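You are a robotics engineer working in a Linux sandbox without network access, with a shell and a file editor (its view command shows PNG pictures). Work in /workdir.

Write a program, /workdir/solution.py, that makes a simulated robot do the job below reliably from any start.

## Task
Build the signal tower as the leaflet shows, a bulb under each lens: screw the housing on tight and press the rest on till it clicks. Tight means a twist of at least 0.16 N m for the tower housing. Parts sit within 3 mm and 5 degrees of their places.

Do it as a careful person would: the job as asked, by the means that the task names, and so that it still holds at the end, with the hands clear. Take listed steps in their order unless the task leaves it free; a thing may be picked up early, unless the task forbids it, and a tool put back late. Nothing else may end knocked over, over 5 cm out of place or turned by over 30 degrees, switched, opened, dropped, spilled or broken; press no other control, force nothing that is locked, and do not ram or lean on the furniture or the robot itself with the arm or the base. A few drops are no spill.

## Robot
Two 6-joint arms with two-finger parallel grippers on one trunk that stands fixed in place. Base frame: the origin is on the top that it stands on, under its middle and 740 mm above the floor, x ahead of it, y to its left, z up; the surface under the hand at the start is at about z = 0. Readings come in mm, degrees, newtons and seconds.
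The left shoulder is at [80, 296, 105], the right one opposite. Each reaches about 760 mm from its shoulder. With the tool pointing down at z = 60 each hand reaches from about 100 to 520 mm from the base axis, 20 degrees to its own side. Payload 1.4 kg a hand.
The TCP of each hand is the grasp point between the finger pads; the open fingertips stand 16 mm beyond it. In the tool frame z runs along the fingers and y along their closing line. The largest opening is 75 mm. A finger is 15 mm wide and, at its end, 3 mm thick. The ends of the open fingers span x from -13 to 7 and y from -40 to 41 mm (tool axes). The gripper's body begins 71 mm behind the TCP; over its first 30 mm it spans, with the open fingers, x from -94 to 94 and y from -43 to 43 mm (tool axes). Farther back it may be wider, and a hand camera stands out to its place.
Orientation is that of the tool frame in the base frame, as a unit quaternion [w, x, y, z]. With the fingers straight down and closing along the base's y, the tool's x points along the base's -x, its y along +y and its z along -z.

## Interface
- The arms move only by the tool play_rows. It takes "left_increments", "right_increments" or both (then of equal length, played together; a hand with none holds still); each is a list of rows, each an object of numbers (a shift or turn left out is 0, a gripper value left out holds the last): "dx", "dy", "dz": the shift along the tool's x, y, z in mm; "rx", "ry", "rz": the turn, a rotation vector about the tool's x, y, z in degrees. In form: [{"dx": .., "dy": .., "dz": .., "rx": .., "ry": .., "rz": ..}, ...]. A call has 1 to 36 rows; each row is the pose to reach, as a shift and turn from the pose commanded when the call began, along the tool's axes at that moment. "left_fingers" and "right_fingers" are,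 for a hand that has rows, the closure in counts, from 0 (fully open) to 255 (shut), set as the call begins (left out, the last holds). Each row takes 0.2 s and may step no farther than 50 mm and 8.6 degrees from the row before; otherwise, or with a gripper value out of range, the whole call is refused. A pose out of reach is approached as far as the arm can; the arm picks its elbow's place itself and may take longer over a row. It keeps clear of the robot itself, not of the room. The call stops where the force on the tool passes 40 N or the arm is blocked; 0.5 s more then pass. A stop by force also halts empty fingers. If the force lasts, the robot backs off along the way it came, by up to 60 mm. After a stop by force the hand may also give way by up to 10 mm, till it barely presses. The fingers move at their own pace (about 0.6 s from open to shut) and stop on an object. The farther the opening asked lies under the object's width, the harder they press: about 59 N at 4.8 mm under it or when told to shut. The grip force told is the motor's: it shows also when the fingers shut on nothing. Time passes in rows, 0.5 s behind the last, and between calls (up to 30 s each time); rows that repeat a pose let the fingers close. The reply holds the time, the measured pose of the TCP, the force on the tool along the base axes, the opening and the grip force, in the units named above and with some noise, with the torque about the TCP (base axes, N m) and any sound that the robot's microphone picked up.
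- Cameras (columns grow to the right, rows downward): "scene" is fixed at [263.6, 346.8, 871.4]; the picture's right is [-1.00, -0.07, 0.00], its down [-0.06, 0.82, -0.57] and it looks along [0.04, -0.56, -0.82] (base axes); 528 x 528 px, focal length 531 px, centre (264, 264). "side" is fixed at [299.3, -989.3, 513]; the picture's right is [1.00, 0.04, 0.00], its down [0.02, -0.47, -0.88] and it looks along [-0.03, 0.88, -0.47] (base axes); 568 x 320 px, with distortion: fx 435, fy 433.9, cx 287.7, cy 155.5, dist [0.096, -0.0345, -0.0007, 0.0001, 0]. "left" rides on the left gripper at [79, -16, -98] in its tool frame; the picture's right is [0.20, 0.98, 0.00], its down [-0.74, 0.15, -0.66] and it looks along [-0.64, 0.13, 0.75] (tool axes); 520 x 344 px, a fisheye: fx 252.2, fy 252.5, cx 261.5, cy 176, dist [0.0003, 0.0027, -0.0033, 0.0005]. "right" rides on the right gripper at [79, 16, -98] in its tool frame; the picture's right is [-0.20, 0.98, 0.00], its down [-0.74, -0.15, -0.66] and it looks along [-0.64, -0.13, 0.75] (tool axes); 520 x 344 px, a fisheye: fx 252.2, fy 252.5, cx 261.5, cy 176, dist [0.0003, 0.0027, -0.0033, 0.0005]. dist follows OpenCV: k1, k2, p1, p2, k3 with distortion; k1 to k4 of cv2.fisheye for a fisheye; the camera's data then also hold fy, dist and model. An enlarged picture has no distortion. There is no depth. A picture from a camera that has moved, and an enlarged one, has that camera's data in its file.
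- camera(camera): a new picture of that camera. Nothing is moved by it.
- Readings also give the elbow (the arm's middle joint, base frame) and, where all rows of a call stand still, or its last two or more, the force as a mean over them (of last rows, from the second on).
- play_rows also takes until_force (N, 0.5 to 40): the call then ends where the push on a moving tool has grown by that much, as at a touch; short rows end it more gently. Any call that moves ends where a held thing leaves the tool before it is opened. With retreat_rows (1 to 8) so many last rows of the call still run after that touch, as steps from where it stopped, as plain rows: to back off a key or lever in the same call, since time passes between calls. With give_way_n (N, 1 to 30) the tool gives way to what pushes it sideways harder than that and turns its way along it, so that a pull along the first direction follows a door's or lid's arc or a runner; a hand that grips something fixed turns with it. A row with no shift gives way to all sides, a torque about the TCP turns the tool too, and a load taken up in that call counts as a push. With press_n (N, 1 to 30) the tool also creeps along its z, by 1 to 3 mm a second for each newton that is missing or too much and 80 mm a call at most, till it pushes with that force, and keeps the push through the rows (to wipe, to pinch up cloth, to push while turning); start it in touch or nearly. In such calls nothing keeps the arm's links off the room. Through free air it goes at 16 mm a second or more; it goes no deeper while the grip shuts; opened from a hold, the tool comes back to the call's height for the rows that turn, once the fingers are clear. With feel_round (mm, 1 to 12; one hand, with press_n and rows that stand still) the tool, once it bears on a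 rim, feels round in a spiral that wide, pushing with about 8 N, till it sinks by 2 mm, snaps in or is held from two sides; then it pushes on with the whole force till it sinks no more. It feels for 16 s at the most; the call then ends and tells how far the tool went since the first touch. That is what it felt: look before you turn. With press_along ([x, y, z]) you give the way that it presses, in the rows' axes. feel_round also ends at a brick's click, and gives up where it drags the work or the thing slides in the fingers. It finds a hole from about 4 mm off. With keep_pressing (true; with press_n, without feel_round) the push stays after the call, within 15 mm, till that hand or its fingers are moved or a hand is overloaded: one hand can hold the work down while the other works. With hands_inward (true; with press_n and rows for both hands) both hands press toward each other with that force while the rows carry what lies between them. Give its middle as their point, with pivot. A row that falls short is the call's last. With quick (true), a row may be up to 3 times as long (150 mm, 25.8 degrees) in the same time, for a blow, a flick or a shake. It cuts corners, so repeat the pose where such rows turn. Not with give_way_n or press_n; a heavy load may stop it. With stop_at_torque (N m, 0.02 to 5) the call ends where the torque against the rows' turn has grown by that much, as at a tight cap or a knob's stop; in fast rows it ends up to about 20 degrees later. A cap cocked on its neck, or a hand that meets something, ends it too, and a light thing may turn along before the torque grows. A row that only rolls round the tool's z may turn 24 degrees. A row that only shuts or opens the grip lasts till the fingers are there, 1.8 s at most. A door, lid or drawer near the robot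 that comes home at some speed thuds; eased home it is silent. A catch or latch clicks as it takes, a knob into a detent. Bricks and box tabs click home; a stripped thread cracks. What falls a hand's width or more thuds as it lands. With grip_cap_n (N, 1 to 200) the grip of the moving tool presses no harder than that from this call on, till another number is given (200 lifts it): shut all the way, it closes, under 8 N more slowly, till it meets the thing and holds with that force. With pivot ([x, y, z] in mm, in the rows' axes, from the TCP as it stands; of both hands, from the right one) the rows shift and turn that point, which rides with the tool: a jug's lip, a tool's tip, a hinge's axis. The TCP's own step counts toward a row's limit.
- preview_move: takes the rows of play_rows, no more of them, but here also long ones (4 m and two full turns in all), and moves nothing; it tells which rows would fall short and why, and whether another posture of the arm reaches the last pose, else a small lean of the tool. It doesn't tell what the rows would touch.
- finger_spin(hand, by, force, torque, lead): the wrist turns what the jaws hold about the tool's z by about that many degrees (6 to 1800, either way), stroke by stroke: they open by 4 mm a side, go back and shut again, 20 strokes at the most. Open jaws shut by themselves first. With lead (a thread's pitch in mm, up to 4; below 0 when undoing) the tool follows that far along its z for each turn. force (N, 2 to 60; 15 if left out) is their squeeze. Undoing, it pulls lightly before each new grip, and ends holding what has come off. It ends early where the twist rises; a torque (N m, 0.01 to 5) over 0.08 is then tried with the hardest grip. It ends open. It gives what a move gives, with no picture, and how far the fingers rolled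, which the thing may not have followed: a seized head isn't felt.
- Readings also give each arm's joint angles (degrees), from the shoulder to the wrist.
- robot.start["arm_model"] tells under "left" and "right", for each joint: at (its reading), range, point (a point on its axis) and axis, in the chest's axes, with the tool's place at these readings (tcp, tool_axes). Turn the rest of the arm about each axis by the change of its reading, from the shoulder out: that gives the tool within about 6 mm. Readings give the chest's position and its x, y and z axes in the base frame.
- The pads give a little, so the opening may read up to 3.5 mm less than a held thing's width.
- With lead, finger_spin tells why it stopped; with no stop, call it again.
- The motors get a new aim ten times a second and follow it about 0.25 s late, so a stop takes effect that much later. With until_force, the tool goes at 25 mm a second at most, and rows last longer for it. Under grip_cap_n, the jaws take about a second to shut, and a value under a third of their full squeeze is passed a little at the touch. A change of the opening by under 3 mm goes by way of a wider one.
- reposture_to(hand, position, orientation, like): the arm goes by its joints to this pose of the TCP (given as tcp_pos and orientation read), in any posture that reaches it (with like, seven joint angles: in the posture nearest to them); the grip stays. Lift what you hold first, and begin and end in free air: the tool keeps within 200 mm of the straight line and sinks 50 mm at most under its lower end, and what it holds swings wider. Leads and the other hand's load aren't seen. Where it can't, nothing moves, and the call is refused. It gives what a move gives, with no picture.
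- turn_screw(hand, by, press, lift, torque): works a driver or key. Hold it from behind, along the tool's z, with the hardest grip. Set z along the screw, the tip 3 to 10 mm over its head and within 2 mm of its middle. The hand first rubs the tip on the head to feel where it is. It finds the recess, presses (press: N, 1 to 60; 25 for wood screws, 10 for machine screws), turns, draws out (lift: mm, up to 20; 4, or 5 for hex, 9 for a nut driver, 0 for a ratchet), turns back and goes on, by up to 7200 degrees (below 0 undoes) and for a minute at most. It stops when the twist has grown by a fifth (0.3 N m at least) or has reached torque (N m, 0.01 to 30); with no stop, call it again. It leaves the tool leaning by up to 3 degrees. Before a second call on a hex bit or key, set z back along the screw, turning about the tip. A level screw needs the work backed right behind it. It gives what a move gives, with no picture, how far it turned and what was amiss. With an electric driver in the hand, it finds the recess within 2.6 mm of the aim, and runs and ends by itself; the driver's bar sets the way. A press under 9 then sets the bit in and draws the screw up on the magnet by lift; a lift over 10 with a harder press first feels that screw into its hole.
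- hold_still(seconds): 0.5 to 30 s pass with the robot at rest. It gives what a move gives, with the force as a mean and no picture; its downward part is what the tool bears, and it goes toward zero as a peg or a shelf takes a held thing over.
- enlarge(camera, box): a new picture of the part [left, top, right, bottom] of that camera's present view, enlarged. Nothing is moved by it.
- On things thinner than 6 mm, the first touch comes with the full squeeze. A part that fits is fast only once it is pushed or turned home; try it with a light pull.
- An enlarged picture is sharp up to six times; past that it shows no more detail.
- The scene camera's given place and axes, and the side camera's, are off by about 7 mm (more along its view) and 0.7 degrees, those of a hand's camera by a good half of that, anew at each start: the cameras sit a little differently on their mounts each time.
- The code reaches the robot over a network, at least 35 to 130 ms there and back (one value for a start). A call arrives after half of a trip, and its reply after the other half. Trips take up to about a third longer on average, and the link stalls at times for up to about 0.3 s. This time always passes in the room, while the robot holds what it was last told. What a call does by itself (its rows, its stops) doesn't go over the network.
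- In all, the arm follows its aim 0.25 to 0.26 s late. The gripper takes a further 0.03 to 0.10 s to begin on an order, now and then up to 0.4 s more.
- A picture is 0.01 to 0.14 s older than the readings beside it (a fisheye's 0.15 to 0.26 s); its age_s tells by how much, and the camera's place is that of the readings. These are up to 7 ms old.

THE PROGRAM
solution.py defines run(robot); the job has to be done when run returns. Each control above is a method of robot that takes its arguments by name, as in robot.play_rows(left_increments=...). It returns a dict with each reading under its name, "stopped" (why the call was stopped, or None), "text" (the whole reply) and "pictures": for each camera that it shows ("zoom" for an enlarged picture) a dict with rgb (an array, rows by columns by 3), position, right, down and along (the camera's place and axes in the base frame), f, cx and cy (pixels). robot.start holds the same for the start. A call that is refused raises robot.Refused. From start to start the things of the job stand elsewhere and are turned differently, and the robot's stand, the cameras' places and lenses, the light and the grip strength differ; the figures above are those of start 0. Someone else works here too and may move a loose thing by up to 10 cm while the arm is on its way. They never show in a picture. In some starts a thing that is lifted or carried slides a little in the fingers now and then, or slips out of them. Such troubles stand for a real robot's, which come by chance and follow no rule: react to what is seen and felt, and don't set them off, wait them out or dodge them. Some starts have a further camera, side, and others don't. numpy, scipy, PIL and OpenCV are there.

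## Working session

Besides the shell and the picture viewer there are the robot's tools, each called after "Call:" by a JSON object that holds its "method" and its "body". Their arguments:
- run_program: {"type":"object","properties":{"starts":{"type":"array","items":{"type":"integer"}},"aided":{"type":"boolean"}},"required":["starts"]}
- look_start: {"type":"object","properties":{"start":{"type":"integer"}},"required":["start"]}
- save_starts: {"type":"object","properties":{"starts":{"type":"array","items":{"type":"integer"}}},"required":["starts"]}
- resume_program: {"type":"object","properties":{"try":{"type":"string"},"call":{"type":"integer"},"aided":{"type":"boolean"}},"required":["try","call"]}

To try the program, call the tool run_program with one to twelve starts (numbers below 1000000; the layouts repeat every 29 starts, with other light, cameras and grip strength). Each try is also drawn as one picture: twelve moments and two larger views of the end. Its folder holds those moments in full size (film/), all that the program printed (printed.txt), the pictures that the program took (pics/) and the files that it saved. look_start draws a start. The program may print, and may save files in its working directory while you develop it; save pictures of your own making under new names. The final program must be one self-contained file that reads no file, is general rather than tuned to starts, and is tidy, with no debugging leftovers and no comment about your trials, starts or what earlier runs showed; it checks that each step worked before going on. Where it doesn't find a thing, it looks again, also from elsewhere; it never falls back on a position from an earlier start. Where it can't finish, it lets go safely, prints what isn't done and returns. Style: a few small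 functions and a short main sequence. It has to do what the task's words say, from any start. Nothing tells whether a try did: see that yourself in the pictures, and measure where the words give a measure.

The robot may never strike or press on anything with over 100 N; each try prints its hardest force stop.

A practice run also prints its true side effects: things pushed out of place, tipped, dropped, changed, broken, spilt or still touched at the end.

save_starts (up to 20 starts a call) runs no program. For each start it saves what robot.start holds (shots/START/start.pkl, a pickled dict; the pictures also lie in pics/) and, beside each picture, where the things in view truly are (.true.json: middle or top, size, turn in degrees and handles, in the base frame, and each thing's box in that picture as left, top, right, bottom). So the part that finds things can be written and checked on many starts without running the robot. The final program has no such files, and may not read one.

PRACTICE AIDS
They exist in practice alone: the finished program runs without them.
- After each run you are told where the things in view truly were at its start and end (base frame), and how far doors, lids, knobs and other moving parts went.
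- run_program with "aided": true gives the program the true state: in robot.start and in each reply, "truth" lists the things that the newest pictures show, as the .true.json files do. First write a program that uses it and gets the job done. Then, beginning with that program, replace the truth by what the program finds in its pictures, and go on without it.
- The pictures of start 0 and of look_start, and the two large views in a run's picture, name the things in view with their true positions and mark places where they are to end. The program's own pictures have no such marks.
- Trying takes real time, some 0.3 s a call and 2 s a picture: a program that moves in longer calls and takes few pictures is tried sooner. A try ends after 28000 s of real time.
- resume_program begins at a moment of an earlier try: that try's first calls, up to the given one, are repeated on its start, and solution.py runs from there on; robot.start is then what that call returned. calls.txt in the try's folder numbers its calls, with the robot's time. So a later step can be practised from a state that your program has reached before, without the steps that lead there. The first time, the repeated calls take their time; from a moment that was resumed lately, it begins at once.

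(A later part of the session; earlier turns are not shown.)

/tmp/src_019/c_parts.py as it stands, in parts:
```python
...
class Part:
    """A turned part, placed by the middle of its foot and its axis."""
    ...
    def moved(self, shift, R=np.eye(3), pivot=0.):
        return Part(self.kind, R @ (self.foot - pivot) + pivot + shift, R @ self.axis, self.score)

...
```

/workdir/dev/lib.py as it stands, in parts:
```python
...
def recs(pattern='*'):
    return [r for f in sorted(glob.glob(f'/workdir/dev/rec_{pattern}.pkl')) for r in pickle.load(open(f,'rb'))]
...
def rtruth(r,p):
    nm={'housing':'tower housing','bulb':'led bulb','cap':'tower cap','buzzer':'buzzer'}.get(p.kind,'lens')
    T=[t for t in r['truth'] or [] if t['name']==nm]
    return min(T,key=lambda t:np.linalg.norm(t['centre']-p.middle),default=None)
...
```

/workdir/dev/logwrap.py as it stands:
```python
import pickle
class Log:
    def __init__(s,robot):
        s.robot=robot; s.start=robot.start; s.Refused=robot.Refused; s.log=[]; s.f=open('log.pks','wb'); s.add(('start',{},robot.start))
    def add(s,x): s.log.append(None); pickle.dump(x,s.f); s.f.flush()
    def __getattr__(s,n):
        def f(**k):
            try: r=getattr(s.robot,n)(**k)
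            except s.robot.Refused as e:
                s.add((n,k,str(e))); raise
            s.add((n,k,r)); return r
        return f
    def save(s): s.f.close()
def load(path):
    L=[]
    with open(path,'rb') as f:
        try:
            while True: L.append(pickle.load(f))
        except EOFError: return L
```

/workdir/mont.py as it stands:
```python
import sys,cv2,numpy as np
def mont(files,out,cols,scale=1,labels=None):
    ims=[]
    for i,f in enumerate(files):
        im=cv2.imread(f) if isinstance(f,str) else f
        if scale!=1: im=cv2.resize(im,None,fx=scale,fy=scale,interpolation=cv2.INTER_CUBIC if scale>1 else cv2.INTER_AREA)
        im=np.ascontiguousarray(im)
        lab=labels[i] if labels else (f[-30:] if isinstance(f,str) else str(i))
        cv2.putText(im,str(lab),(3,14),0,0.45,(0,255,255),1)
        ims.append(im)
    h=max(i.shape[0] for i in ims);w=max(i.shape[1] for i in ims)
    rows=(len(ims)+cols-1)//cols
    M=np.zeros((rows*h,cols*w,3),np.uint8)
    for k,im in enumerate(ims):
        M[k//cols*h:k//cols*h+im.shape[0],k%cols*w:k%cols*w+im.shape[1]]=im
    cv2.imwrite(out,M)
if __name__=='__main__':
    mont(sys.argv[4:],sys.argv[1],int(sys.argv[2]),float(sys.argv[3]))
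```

View /workdir/v/a.png

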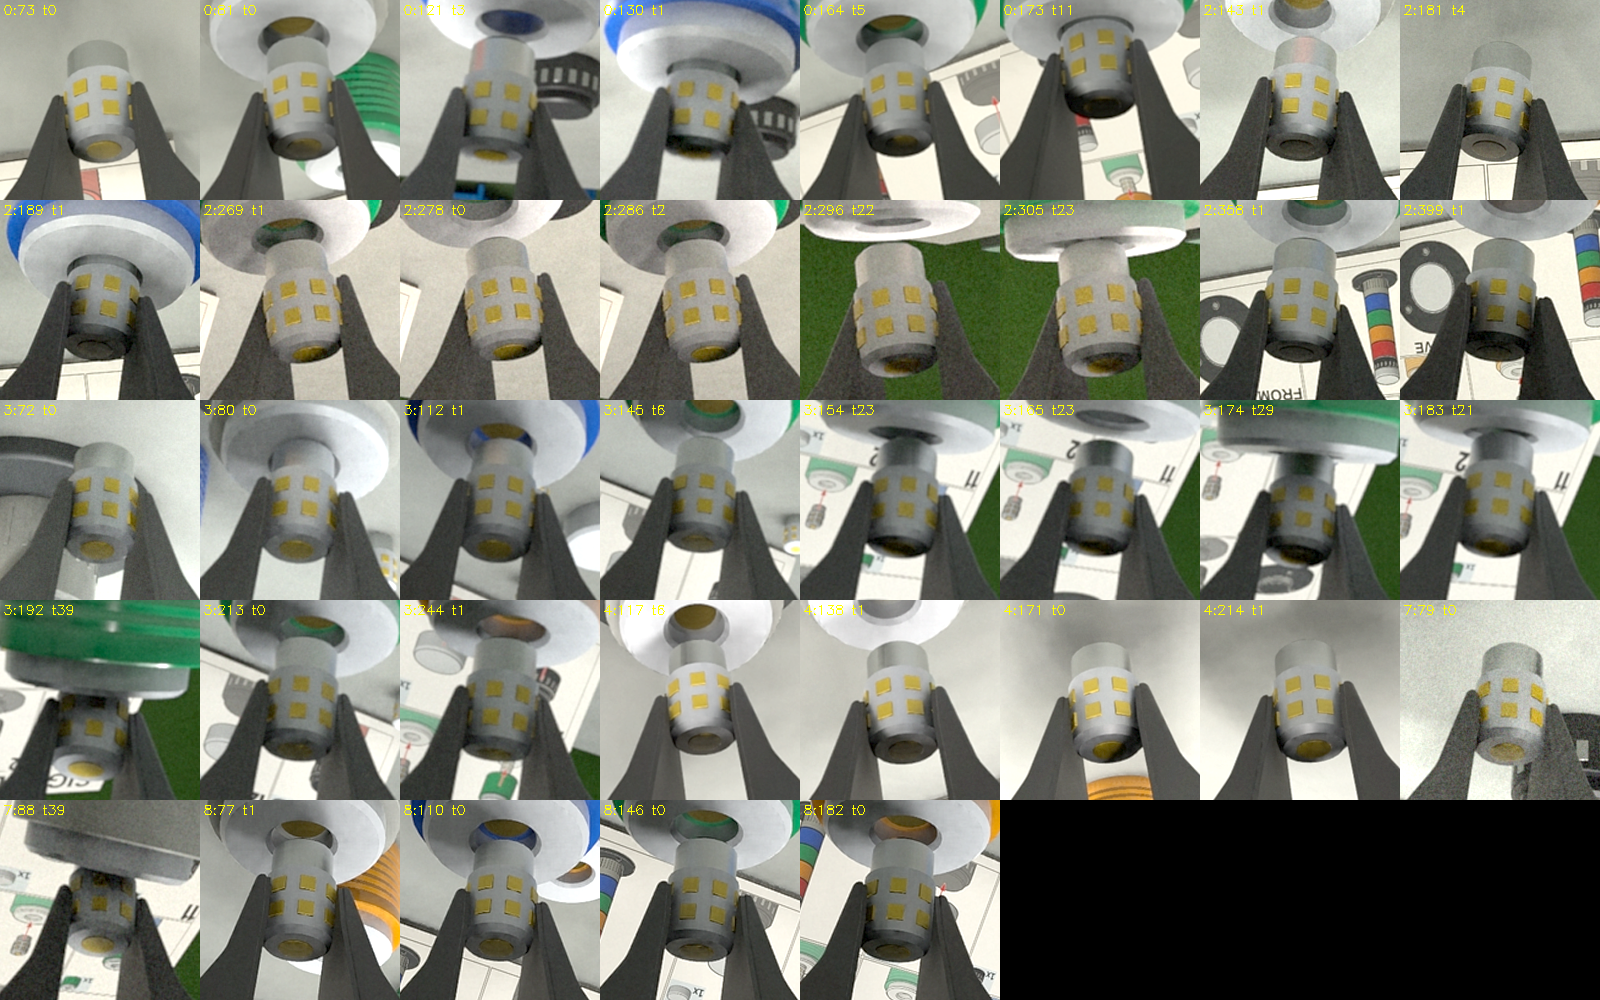

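```bash
cd /workdir/dev && cat > t21.py <<'E'
from lib import *
R=recs(); cur=None
for r in R:
    if r['what']=='sight':
        if cur: print(cur)
        cur=None; continue
    p=Part(*r['after']).moved(*r['pose']); t=rtruth(r,p); tcp,Rm=r['pose']
    if t is None: continue
    loc=(np.array(t['centre'])-tcp)@Rm
    if cur is None: cur=f"{r['run'][-1]}:{r['i']} {p.kind[:4]}"; l0=loc
    tilt=np.degrees(np.arccos(-Rm[2,2]))
    d=loc-l0
    cur+=f" | {d[0]:.0f},{d[2]:.0f} {tilt:.0f}/{t['tilt']}"+('*' if 'press_n' in r['prev'][1] else '')
E
python3 t21.py | cut -c1-200
```

```text
0:24 hous | 0,0 22/0 | -1,-1 22/1 | -1,-1 22/1 | -0,-0 22/0 | -1,-1 22/0 | -2,-1 23/0*
0:73 bulb | 0,0 22/0 | -0,-2 22/0 | -1,-2 22/0 | -1,-1 22/0 | -0,-1 22/0 | -2,-2 23/1*
0:95 blue | 0,0 28/1 | -1,-1 28/0 | -0,-1 28/0 | -1,-1 28/1 | -1,-0 28/1 | -2,-1 29/1*
0:116 bulb | 0,0 35/2 | -2,-3 37/2 | -1,-4 39/3 | -1,-3 38/3 | -1,-4 36/2 | -1,-3 34/2 | -2,-5 35/1*
0:141 gree | 0,0 22/0 | 1,1 22/1 | 1,2 22/0 | -0,1 22/1*
0:157 bulb | 0,0 22/1 | 0,0 16/6 | 0,0 17/5 | -1,0 27/5 | -0,1 27/6 | -1,1 34/13 | -1,0 33/12* | -1,1 33/11* | -1,1 66/44 | -3,1 79/57
2:25 hous | 0,0 22/1 | -1,4 21/2 | -1,3 17/6 | -1,2 17/6 | -1,3 17/6 | -2,3 16/7 | -2,2 16/7* | -1,2 13/11* | -1,3 15/8 | -1,3 17/6 | -0,3 25/3 | 1,3 43/21 | 1,2 45/23 | -2,3 41/20* | -0,3 37/14* | 3,
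2:94 hous | 0,0 23/0 | -0,-1 23/0 | -1,-1 22/1 | -1,-1 23/1 | -3,-2 23/0*
2:141 bulb | 0,0 22/2 | 0,-1 21/1 | -1,-1 22/0 | -1,-1 22/1 | -0,-1 23/1*
2:162 blue | 0,0 28/0 | -1,-2 28/1 | -1,-2 28/1 | -1,-2 28/1 | -2,-3 29/1*
2:181 bulb | 0,0 22/4 | 0,1 22/1 | 0,2 23/1 | -0,2 23/1 | -1,1 24/1*
2:201 gree | 0,0 22/0 | -2,1 23/1 | -2,2 23/1 | -2,1 23/1 | -1,1 23/1 | -2,1 23/1*
2:263 bulb | 0,0 28/5 | -2,-5 29/3 | -3,-4 28/2 | -3,-4 29/1 | -3,-5 29/2 | -3,-6 30/2* | -5,-6 30/3* | -3,-5 28/0 | -2,-5 28/1 | -3,-5 29/2 | -3,-5 30/2 | -2,-5 29/2 | -4,-6 29/2* | -4,-7 29/3* | -4,
2:356 bulb | 0,0 28/1 | -0,-0 28/1 | -1,-1 29/1 | -1,-2 30/1*
2:377 oran | 0,0 27/1 | 0,-5 28/0 | 1,-4 28/1 | 1,-4 28/1 | 0,-5 28/0*
2:397 bulb | 0,0 28/0 | -3,4 28/1 | -3,4 29/1 | -3,4 29/1 | -3,4 30/1*
2:415 red | 0,0 28/0 | -2,-1 28/1 | -1,-2 28/1 | -1,-2 28/1 | -1,-2 29/1 | -1,-2 29/1 | -1,-3 29/1*
2:439 buzz | 0,0 28/0 | -2,1 29/1 | -2,2 29/1 | -1,2 29/1 | -2,0 30/1*
2:460 cap | 0,0 35/1 | -3,4 37/1 | -3,3 36/1 | -3,4 36/1 | -4,2 37/2* | -3,3 38/0*
3:26 hous | 0,0 28/1 | -1,-5 27/1 | -1,-7 27/0 | -2,-7 28/0*
3:72 bulb | 0,0 22/0 | 0,1 20/1 | -0,0 21/1 | -0,1 21/1 | -0,0 21/0* | 0,-0 24/2*
3:92 blue | 0,0 22/0 | -2,-1 22/1 | -1,-1 22/1 | -1,-2 23/0*
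3:108 bulb | 0,0 22/1 | -1,1 21/1 | -1,1 22/1 | -2,1 22/1 | -1,0 23/1*
3:125 gree | 0,0 22/0 | -1,1 22/1 | -1,2 22/1 | -1,1 23/1 | -1,1 23/1*
3:143 bulb | 0,0 28/0 | -2,-0 22/6 | -2,0 50/23 | -3,0 50/23 | -3,0 51/23 | -4,1 50/23 | -4,-0 51/24* | -2,-0 60/33* | -2,0 26/2 | -3,0 50/23 | -3,1 51/23 | -3,0 51/23 | -3,0 50/23 | -6,-2 56/29* | -5
3:209 bulb | 0,0 28/2 | -2,-1 27/1 | -2,-1 28/0 | -2,-2 30/1*
3:224 oran | 0,0 28/0 | -0,0 28/1 | -1,-0 28/0 | -0,-1 29/0*
3:240 bulb | 0,0 35/0 | -3,1 33/2 | -3,1 36/1 | -2,1 36/1 | -3,-0 37/1*
4:70 hous | 0,0 22/0 | -2,-1 22/0 | -1,-2 22/0 | -3,-2 23/0*
4:115 bulb | 0,0 22/0 | -1,1 16/6 | -2,1 23/2 | -3,-1 50/28
4:136 bulb | 0,0 22/0 | -0,0 21/1 | -1,1 21/1 | 0,0 21/0 | -2,-1 22/0*
4:154 blue | 0,0 28/0 | -1,-1 27/0 | -1,-1 28/0 | -2,-1 28/0*
4:171 bulb | 0,0 22/0 | -1,-1 22/1 | -2,-1 22/0 | -2,-1 23/1*
4:188 gree | 0,0 28/0 | 1,-0 28/1 | -0,-0 28/0 | -0,-1 28/0 | -1,-1 28/0*
4:214 bulb | 0,0 22/1 | -1,1 15/8 | -1,0 22/0 | -1,-1 22/0*
4:232 oran | 0,0 28/0 | -2,2 28/0 | -2,1 28/0 | -3,1 28/0*
6:57 hous | 0,0 22/1 | -0,-6 21/1 | -0,-7 22/1 | -1,-7 23/0*
7:25 hous | 0,0 22/0 | -2,2 24/2 | -2,1 25/3 | -2,1 24/2 | -2,1 23/1 | -2,0 23/1 | -3,0 23/0*
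7:79 bulb | 0,0 22/0 | 0,-1 43/21 | 1,-1 49/28 | 1,-1 50/28* | -2,-2 60/39* | 1,1 50/28
8:24 hous | 0,0 15/0 | 1,1 15/1 | -1,0 15/0 | -2,-0 15/0*
8:73 bulb | 0,0 22/0 | -3,1 21/1 | -3,1 21/1 | -4,0 22/0*
8:89 blue | 0,0 22/0 | -1,-3 22/1 | -1,-3 22/1 | -1,-2 23/1 | -1,-4 23/1*
8:106 bulb | 0,0 22/0 | 0,-1 16/6 | 0,-0 22/0 | -0,-2 23/0*
8:123 gree | 0,0 28/0 | -0,-1 28/1 | 0,-1 28/0 | -0,-1 28/0 | -0,-2 29/0*
8:141 bulb | 0,0 28/0 | -2,1 27/1 | -2,0 28/0 | -3,0 29/0*
8:159 oran | 0,0 15/0 | -1,-0 15/1 | -1,-0 15/0 | -1,-1 16/1*
8:178 bulb | 0,0 28/0 | -0,-2 26/2 | -1,-1 28/0 | -1,-2 29/0*
8:195 red | 0,0 28/1 | -1,-2 28/1 | -1,-1 27/0 | -0,-1 28/1 | -0,-2 28/0*
8:214 buzz | 0,0 22/0 | -2,-1 22/1 | -1,-0 22/0 | -1,-1 23/1 | -1,-1 23/1 | -1,-1 23/1*
8:236 cap | 0,0 42/1 | -1,-2 48/6
```

```bash
cd /workdir; wc -l src/*.py; cat src/a_geometry.py src/b_vision.py
```

```text
  142 src/a_geometry.py
  112 src/b_vision.py
  192 src/c_parts.py
  181 src/d_arm.py
  191 src/e_cell.py
   79 src/f_task.py
  113 src/g_plan.py
  280 src/h_steps.py
 1290 total
"""Build the signal tower: housing, four times bulb and lens, buzzer, cap.

The parts are found by fitting their turned outlines to the pictures. The same sightings
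calibrate the arms and the cameras. Lengths are in mm, in the robot's base frame.
"""
from collections import Counter
from contextlib import suppress
from copy import copy
from itertools import islice

import cv2
import numpy as np
from scipy.optimize import least_squares
from scipy.sparse.csgraph import shortest_path
from scipy.spatial import cKDTree
from scipy.spatial.transform import Rotation

UP = np.array([0., 0., 1.])
ORDER = ["housing", "bulb", "blue", "bulb", "green", "bulb", "orange", "bulb", "red", "buzzer", "cap"]


class Trouble(Exception):
    """A step did not work."""


class NoWay(Trouble):
    """An arm cannot get there."""


# ---------------------------------------------------------------- geometry

def unit(v):
    return v / (np.linalg.norm(v, axis=-1, keepdims=True) + 1e-12)


def dot(a, b):
    return np.sum(a * b, axis=-1)


def turned(R, v):
    return (R @ v[..., None])[..., 0]


def rotation(vector):
    return Rotation.from_rotvec(vector).as_matrix()


def heading(angle):
    return np.stack([np.cos(angle), np.sin(angle), 0 * angle], -1)


def angle_between(a, b):
    return np.degrees(np.arccos(np.clip(dot(a, b), -1, 1)))


def frame_about(axis, toward):
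    """Axes with z along the axis and x as near as can be to the given direction."""
    y = unit(np.cross(axis, toward))
    return np.stack([np.cross(y, axis), y, axis + 0 * y], -1)


def grid(span, step):
    x = np.arange(-(span // step), span // step + 1) * step
    return np.stack(np.broadcast_arrays(x[None, :], x[:, None], 0.), -1)


def tool_axes(azimuth, tilt):
    """The fingers close level and point down, leaning by the tilt toward the azimuth (radians)."""
    azimuth, tilt = np.broadcast_arrays(azimuth, tilt)
    z = np.sin(tilt)[..., None] * heading(azimuth) - np.cos(tilt)[..., None] * UP
    y = np.cross(UP, heading(azimuth))
    return np.stack([np.cross(y, z), y, z], -1)


# ---------------------------------------------------------------- kinematics

SHOULDER = {"left": np.array([60., 300., 105.]), "right": np.array([60., -300., 105.])}
OFFSET, UPPER_ARM, FOREARM, WRIST_LINK, TOOL = 20., 264., 252.3, 74.1, np.array([44., 0., 166.1])
LIMITS = np.radians([[-145, -85, 14, -71, -80, -115], [145, 115, 156, 99.5, 80, 115]])
HOME = np.radians([0, 25, 59, 96, 0, 0])
MOUNT = {"left": (np.array([78.8, -16.3, -97.8]), rotation(np.radians([-34.36, -27.98, 74.71]))),
         "right": (np.array([78.5, 16.3, -98.3]), rotation(np.radians([-29.49, -36.27, 96.79])))}


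def chain(q):
    """Shoulder, elbow, wrist, wrist centre and TCP (from the first axis), and the tool's axes."""
    out = heading(q[..., 0])
    across = np.cross(UP, out)
    points = [OFFSET * out]
    for length, pitch in zip((UPPER_ARM, FOREARM, WRIST_LINK), np.moveaxis(np.cumsum(q[..., 1:4], -1), -1, 0)):
        link = np.sin(pitch)[..., None] * out + np.cos(pitch)[..., None] * UP
        points.append(points[-1] + length * link)
    z = np.cos(q[..., 4:5]) * link + np.sin(q[..., 4:5]) * across
    x = np.cross(across, link)
    x = np.cos(q[..., 5:6]) * x + np.sin(q[..., 5:6]) * np.cross(z, x)
    R = np.stack([x, np.cross(z, x), z], -1)
    return [*points, points[-1] + R @ TOOL], R


def joints(tcp, R):
    """The inverse of chain; a pose out of reach gets a straight elbow."""
    centre = tcp - R @ TOOL
    out = unit(centre * [1, 1, 0])
    across = np.cross(UP, out)
    side = dot(R[..., 2], across)
    link = unit(R[..., 2] - side[..., None] * across)
    wrist = centre - WRIST_LINK * link - OFFSET * out
    bend = np.arccos(np.clip((dot(wrist, wrist) - UPPER_ARM ** 2 - FOREARM ** 2) / (2 * UPPER_ARM * FOREARM), -1, 1))
    lean = np.arctan2(dot(wrist, out), wrist[..., 2])
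    lean = lean - np.arctan2(FOREARM * np.sin(bend), UPPER_ARM + FOREARM * np.cos(bend))
    pitch = np.arctan2(dot(link, out), link[..., 2]) % (2 * np.pi)
    x = np.cross(across, link)
    roll = np.arctan2(dot(np.cross(x, R[..., 0]), R[..., 2]), dot(x, R[..., 0]))
    return np.stack([np.arctan2(out[..., 1], out[..., 0]), lean, bend, pitch - lean - bend, np.arcsin(side), roll], -1)


# What calibration finds for each arm and camera, by its likely size: shift and turn of the camera,
# then for an arm the joints' offsets, its own shift and the sag of shoulder and wrist.
ARM_SPREAD = np.r_[[3.] * 3, [.005] * 3, np.radians([.7, .7, .7, 4, 2.5, 2.5]), [4.] * 3, .005, .02]
FIXED_SPREAD = np.r_[[6.] * 3, [.01] * 3]


def joint_error(error, q):
    sag = np.zeros(np.shape(q))
    sag[..., 1] = error[15] * np.sin(q[..., 1])
    sag[..., 3] = error[16] * np.sin(q[..., 1:4].sum(-1))
    return error[6:12] + sag


def arm_origin(hand, error):
    return SHOULDER[hand] + error[12:15] + chain(HOME)[0][-1] - chain(HOME + error[6:12])[0][-1]


def true_camera(name, error, place, axes):
    """Where a camera truly is, from the place and axes that its picture gives."""
    if name in MOUNT:
        R = axes @ MOUNT[name][1].T
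        q = joints(place - R @ MOUNT[name][0] - SHOULDER[name], R)
        points, R = chain(q + joint_error(error, q))
        place, axes = arm_origin(name, error) + points[-1] + R @ MOUNT[name][0], R @ MOUNT[name][1]
    return place + axes @ error[:3], axes @ rotation(error[3:6])


# ---------------------------------------------------------------- pictures

class View:
    """A picture with its camera."""

    def __init__(self, name, picture):
        self.name, self.rgb, self.blurred = name, picture["rgb"], {}
        axes = np.stack([picture["right"], picture["down"], picture["along"]], 1)
        self.told = np.array(picture["position"], float), Rotation.from_matrix(axes).as_matrix()
        self.eye, self.axes = self.told
        self.focal = np.array([picture["f"], picture.get("fy", picture["f"])])
        self.middle = np.array([picture["cx"], picture["cy"]]) - .5
        self.lens, self.dist = picture.get("model"), picture.get("dist")
        self.size = np.array(self.rgb.shape[1::-1])

    def correct(self, error):
        self.eye, self.axes = true_camera(self.name, error, *self.told)
        return self

    def project(self, points):
        local = (points - self.eye) @ self.axes
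        if self.lens == "fisheye":
            r = np.hypot(local[..., 0], local[..., 1]) + 1e-9
            angle = np.minimum(np.arctan2(r, local[..., 2]), 1.6)
            xy = local[..., :2] * (angle * np.polyval([*self.dist[::-1], 1], angle ** 2) / r)[..., None]
        else:
            xy = local[..., :2] / np.maximum(local[..., 2:], 1.)
            if self.lens == "radial":
                xy = xy * np.polyval([self.dist[1], self.dist[0], 1], np.minimum(dot(xy, xy), 1))[..., None]
        return xy * self.focal + self.middle

    def inside(self, pixels):
        ok = np.all((pixels > 2) & (pixels < self.size - 3), -1)
        return ok & (np.linalg.norm(pixels - self.middle, axis=-1) < 255) if self.lens == "fisheye" else ok

    def scale(self, point):
        """Pixels for each mm at this point."""
        return self.focal[0] / np.linalg.norm(point - self.eye)

    def colours(self, pixels, blur=1.):
        """The logarithm of the colour at these pixels, so that shade cancels in differences."""
        blur = round(max(blur, .5) * 2) / 2
        if blur not in self.blurred:
            self.blurred[blur] = cv2.GaussianBlur(np.log(self.rgb.astype(np.float32) + 12), (0, 0), blur)
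        count = pixels.size // 2
        rows = np.zeros((count // 1024 + 1, 1024, 2), np.float32)
        rows.reshape(-1, 2)[:count] = np.clip(pixels, -9, 9999).reshape(-1, 2)
        found = cv2.remap(self.blurred[blur], rows, None, cv2.INTER_LINEAR, None, cv2.BORDER_REPLICATE)
        return found.reshape(-1, 3)[:count].reshape(*pixels.shape[:-1], 3)

    def contrast(self, pixels, directions, blur=1.):
        step = directions * blur
        return np.linalg.norm(self.colours(pixels + step, blur) - self.colours(pixels - step, blur), axis=-1)


# ---------------------------------------------------------------- the leaflet

LEAFLET_WIDTH, LEAFLET_LENGTH, LEAFLET_DEPTH, LEAFLET_LEAN = 420., 297., 193., np.radians(27)
BLUE, GREEN, ORANGE, RED, INK = np.array([[-17, -12, -4], [-17, -6, -10], [-1, -6, -15], [-3, -16, -15], [-12] * 3]) / 10
# Place on the sheet, way to the blank paper on either side, and colour against that paper.
DRAWINGS = [(80, 219, 28, BLUE), (-163, 131, 28, GREEN), (0, 131, 28, ORANGE), (162, 131, 28, RED), (20, 61, 24, RED),
            (20, 40, 24, GREEN), (20, 17, 28, INK), (-163, 49, 29, INK), (142, 68, 38, INK), (142, 20, 38, INK),
            (-162, 215, 45, INK), (-81, 219, 28, INK / 2), (-81, 15, 30, INK * .7), (162, 186, 29, BLUE * .3),
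            (-81, 99, 29, GREEN * .3), (81, 99, 29, ORANGE * .3), (162, 99, 27, ORANGE * .3), (-163, 12, 29, RED * .35)]


def leaflet_fit(view, poses):
    """How many drawings show at each pose (x, y of the lower edge's middle, direction of that edge)."""
    along = heading(poses[:, 2])
    slope = np.sin(LEAFLET_LEAN) * np.cross(UP, along) + np.cos(LEAFLET_LEAN) * UP
    foot = poses * [1, 1, 0]
    total = np.zeros(len(poses))
    hopeful = np.flatnonzero(dot(np.cross(along, slope), view.eye - foot) > 0)
    for count, (u, w, beside, colour) in enumerate(DRAWINGS):
        hopeful = hopeful[total[hopeful] > 0] if count == 4 else hopeful
        if not len(hopeful):
            break
        places = u + beside * np.array([[0], [-1], [1]])
        pixels = view.project((foot[hopeful] + w * slope[hopeful])[:, None] + along[hopeful, None] * places)
        seen = view.colours(pixels, 1.5)
        miss = seen[:, :1] - seen[:, 1:] - colour
        miss -= .4 * miss.mean(-1, keepdims=True)
        match = np.maximum(1 - 2 * np.sqrt(dot(miss, miss).max(1) / (colour @ colour)), 0)
        total[hopeful] += match * view.inside(pixels[:, 0])
    return total


def best_poses(views, middle, spans, steps, count):
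    ranges = [m + np.arange(-a, a + 1e-6, b) for m, a, b in zip(middle, spans, steps)]
    poses = np.stack(np.meshgrid(*ranges), -1).reshape(-1, 3)
    scores = sum(leaflet_fit(view, poses) for view in views)
    return [(scores[i], poses[i]) for i in np.argsort(-scores)[:count]]


def find_leaflet(views):
    """The number of drawings seen, and the leaflet's pose."""
    rough = best_poses(views, (480, 0, 0), (300, 480, np.pi), (10, 10, .08), 20)
    return max((best_poses(views, pose, (12, 12, .08), (3, 3, .02), 1)[0] for _, pose in rough), key=lambda b: b[0])


def leaflet_faces(pose):
    """The leaflet and its prop as a prism: outward normals and their offsets."""
    along = heading(pose[2])
    back = np.cross(UP, along)
    foot = pose * [1, 1, 0]
    ridge = foot + LEAFLET_LENGTH * (np.sin(LEAFLET_LEAN) * back + np.cos(LEAFLET_LEAN) * UP)
    rear = foot + LEAFLET_DEPTH * back
    faces = [(unit(np.cross(along, ridge - foot)), foot), (unit(np.cross(ridge - rear, along)), rear), (UP, ridge),
             (along, foot + along * LEAFLET_WIDTH / 2), (-along, foot - along * LEAFLET_WIDTH / 2), (-back, foot)]
    return np.array([n for n, _ in faces]), np.array([n @ p for n, p in faces])
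```

```bash
cd /workdir; cat src/c_parts.py
```

```text
# ---------------------------------------------------------------- the parts

# Outline (radius, height) from foot to top, and the radius of a ring that shows on the top.
SHAPES = {"lens": ([(24.9, 0), (24.9, 33.3), (21, 34), (21, 39.4), (19.5, 41)], 9),
          "buzzer": ([(25, 0), (25, 23.3), (21, 24), (21, 29.4), (19.5, 31)], 0),
          "cap": ([(25, 0), (25, 15.4), (23.3, 17.8)], 0),
          "bulb": ([(7.25, 0), (7.25, 8.3), (8.25, 8.3), (8.25, 24.3), (6.9, 26)], 3.8),
          "base": ([(45, 0), (45, 7.3), (20, 8), (20, 18.4), (18.5, 20)], 0)}
HUES = {"blue": (-.6, -.15, .8), "green": (-.7, .7, 0), "orange": (.65, .1, -.75), "red": (.82, -.4, -.42)}


class Part:
    """A turned part, placed by the middle of its foot and its axis."""

    def __init__(self, kind, foot, axis=UP, score=0.):
        self.kind, self.foot, self.axis, self.score = kind, np.array(foot, float), axis, score
        outline, self.ring = SHAPES.get(kind, SHAPES["lens"])
        self.outline = np.array(outline, float)
        self.radius, self.height = self.outline.max(0)

    @property
    def middle(self):
        return self.foot + self.axis * self.height / 2

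    def moved(self, shift, R=np.eye(3), pivot=0.):
        return Part(self.kind, R @ (self.foot - pivot) + pivot + shift, R @ self.axis, self.score)

    def holds(self, points):
        offset = points - self.foot
        z = offset @ self.axis
        radius = np.interp(z, self.outline[:, 1] + 1e-6 * np.arange(len(self.outline)), self.outline[:, 0], 0, 0)
        return dot(offset, offset) - z * z < radius * (radius - .1) - 1e-6

    def ring_at(self, radius, height, eye, angles):
        """Points of a ring round the axis; the angles count from the side that faces the eye."""
        return self.foot + (radius * heading(angles) + height * UP) @ frame_about(self.axis, eye - self.foot).T

    def edges(self, eye):
        """Points on its rims and on its flanks as seen from the eye, and the edges' directions there."""
        rings = [*self.outline, *[(self.ring, self.height)] * (self.ring > 0)]
        angles = np.linspace(0, 2 * np.pi, 41)[1:]
        points = [self.ring_at(r, z, eye, angles) for r, z in rings]
        tangents = [self.ring_at(1, 0, eye, angles + np.pi / 2) - self.foot] * len(rings)
        away = np.linalg.norm(np.cross(eye - self.foot, self.axis))
        for (r, low), (r_top, high) in zip(self.outline, self.outline[1:]):
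            if r == r_top and away > r:
                for z in np.arange(low + 1, high - .5, 2):
                    points.append(self.ring_at(r, z, eye, np.arccos(r / away) * np.array([-1, 1])))
                    tangents.append([self.axis] * 2)
        return np.vstack(points), np.vstack(tangents)

    def balls(self):
        r = min(self.radius, self.height / 2)
        middles = self.ring_at(self.radius - r, self.height / 2, np.array([1., 9e3, 1.]), np.arange(6) * np.pi / 3)
        return np.c_[middles, [r * 1.15] * 6]


def visible_edges(view, parts, others=()):
    """The parts' edge points that show in the view, their pixels and the edges' normals there."""
    points, tangents = map(np.vstack, zip(*[part.edges(view.eye) for part in parts]))
    rays = points[:, None] + unit(view.eye - points)[:, None] * np.linspace(.8, 9, 14)[:, None] ** 2
    shown = ~np.any([part.holds(rays).any(1) for part in (*parts, *others)], 0)
    points, tangents = points[shown], tangents[shown]
    pixels = view.project(points)
    return points, pixels, unit(view.project(points + .1 * tangents) - pixels)[:, ::-1] * [-1, 1]


def edge_score(view, pixels, normals):
    """From 0 to 1: how well edges of the picture run through these pixels."""
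    across, along = view.contrast(pixels, normals), view.contrast(pixels, normals[..., ::-1] * [1, -1])
    return np.mean(across ** 2 / (across ** 2 + 4 * along ** 2 + .002) * view.inside(pixels), -1)


def slide(view, parts, shifts, others=()):
    """The best of these shifts for the parts, and its score."""
    points, _, normals = visible_edges(view, parts, others)
    scores = edge_score(view, view.project(points[::2] + shifts[:, None]), normals[::2])
    return shifts[scores.argmax()], scores.max()


def nearest_edges(view, pixels, normals, reach):
    """How far along its normal the best edge lies from each pixel, and that edge's contrast."""
    steps = np.linspace(-reach, reach, 31)
    contrast = view.contrast(pixels[:, None] + normals[:, None] * steps[:, None], normals[:, None])
    before, at, after = contrast[:, :-2], contrast[:, 1:-1], contrast[:, 2:]
    peaks = at * (at >= before) * (at > after)
    best = np.arange(len(pixels)), (peaks * np.exp(-3 * (steps[1:-1] / reach) ** 2)).argmax(1)
    rest = np.clip(.5 * (before - after)[best] / np.minimum((before - 2 * at + after)[best], -1e-9), -.5, .5)
    return steps[1 + best[1]] + rest * reach / 15, peaks[best] * view.inside(pixels)


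def fit(view, parts, loose=30., lean=8., others=(), reaches=(2.5, 1.8, 1.2, .8, .6, .6)):
    """Move the parts as one body onto the picture's edges; loose (mm) and lean (degrees) say how freely."""
    stiffness = 1 / np.r_[np.ones(3) * loose, np.radians([lean] * 3)] ** 2
    total = np.zeros(6)
    for reach in reaches:
        pivot = parts[-1].middle
        reach = max(reach * view.scale(pivot), 1.5)
        points, pixels, normals = visible_edges(view, parts, others)
        misses, contrast = nearest_edges(view, pixels, normals, reach)
        slopes = np.stack([dot(view.project(points + .1 * way) - pixels, normals) * 10 for way in np.eye(3)], 1)
        slopes = np.c_[slopes, np.cross(points - pivot, slopes)]
        step, noise = np.zeros(6), reach / 2
        for _ in range(6):
            weights = contrast / (contrast + .05) / (1 + ((misses - slopes @ step) / noise) ** 2) ** 2
            noise = max(reach / 4, .4)
            weighted = slopes.T * weights / (2 * noise) ** 2
            step = np.linalg.solve(weighted @ slopes + np.diag(stiffness), weighted @ misses - stiffness * total)
        total += step
        parts = [part.moved(step[:3], rotation(step[3:]), pivot) for part in parts]
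    return parts, edge_score(view, *visible_edges(view, parts, others)[1:])


def tints(view, part):
    """The colours of a part's centre, top and flank, against the table round it."""
    def tint(radius, height, arc=np.pi):
        return np.median(view.colours(view.project(part.ring_at(radius, height, view.eye, np.linspace(-arc, arc, 24)))), 0)
    table = tint(part.radius + 14, 0, 2.2)
    top, flank = part.outline[-1], part.outline[1]
    return (tint(top[0] * .15, top[1]) - table, tint(top[0] * .8, top[1]) - table,
            tint(flank[0], flank[1] * .7, 1.2) - table)


def ring_votes(view, radius, height, places, step):
    """For each place of a grid, how well a level ring of this radius shows above it."""
    flat = view.colours(view.project(places + height * UP))
    gradient = cv2.Sobel(flat, -1, 1, 0) + 1j * cv2.Sobel(flat, -1, 0, 1)
    field = (gradient ** 2).sum(-1) / ((np.abs(gradient) ** 2).sum(-1) + .1)
    offsets = grid(radius + 3 * step, step)
    offsets = offsets[..., 0] + 1j * offsets[..., 1]
    ring = np.exp(-((np.abs(offsets) - radius) / step) ** 2)
    ring = ring / ring.sum() * np.exp(2j * np.angle(offsets))
    return cv2.filter2D(field.real, -1, ring.real) + cv2.filter2D(field.imag, -1, ring.imag)


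def candidates(view, shape, middle, span):
    """This shape at the places on the table where it fits the view."""
    model = Part(shape, (0, 0, 0))
    radius, height = model.outline[1 if shape == "base" else -2]
    step = 1.2 if shape == "bulb" else 2.
    places = grid(span, step) + middle
    votes = ring_votes(view, radius - .5, height + .5, places, step)
    peaks = np.argwhere((votes == cv2.dilate(votes, np.ones((9, 9)))) & (votes > .2))
    peaks = peaks[view.inside(view.project(places[tuple(peaks.T)] + model.middle))]
    for peak in sorted(map(tuple, peaks), key=lambda p: -votes[p])[:25]:
        shift, score = slide(view, [model.moved(places[peak])], grid(4, 1).reshape(-1, 3))
        if score > .4:
            yield Part(shape, places[peak] + shift, UP, score)


def kind_of(view, part):
    """What a fitted shape is by its colours, or None."""
    centre, top, flank = tints(view, part)
    hue = flank - flank.mean()
    plain = np.linalg.norm(hue) < .2
    marked = np.linalg.norm(centre - top) > .35
    if np.ptp(top) > .35:
        return None
    if part.kind in ("base", "buzzer"):
        return part.kind if plain and not marked and top.mean() < -.1 and flank.mean() < -.3 else None
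    if top.mean() < 0:
        return None
    if part.kind == "bulb":
        return "bulb" if centre[0] - centre[2] > .35 and centre[0] > top[0] - .3 else None
    if part.kind == "cap":
        return "cap" if plain and not marked and top.mean() > .1 else None
    if plain:
        return "housing" if marked else None
    return max(HUES, key=lambda name: hue @ HUES[name])


FINGER_RIM = np.array([[6.5, 44.2, -12.8], [6.5, 39.9, 13.7], [6.5, 37.5, 14.2], [-3.5, 37.5, 14.2], [-19.5, 37.5, -1.8]])


def find_tcp(views):
    """Where the TCP lies in a hand camera's own axes, from the rims of the open fingers in its views."""
    place, axes = MOUNT[views[0].name]
    sides = np.diff(FINGER_RIM, axis=0)
    points = (FINGER_RIM[:-1] + np.linspace(.1, .9, 5)[:, None, None] * sides).reshape(-1, 3)
    points, ahead = [np.vstack([p, p * [1, -1, 1]]) @ axes for p in (points, points + np.tile(sides, (5, 1)) / 50)]
    tcp = -place @ axes
    for span, step in ((13, 1.), (1.5, .25)):
        trials = tcp + (grid(span, step) + grid(span, step)[0, :, :1, None, None] * UP).reshape(-1, 3)
        scores = 0
        for view in views:
            def project(local):
                return view.project(view.eye + local @ view.axes.T)
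            normals = unit(project(tcp + ahead) - project(tcp + points))[:, ::-1] * [-1, 1]
            scores += edge_score(view, project(trials[:, None] + points), normals)
        tcp = trials[scores.argmax()]
    return tcp
```

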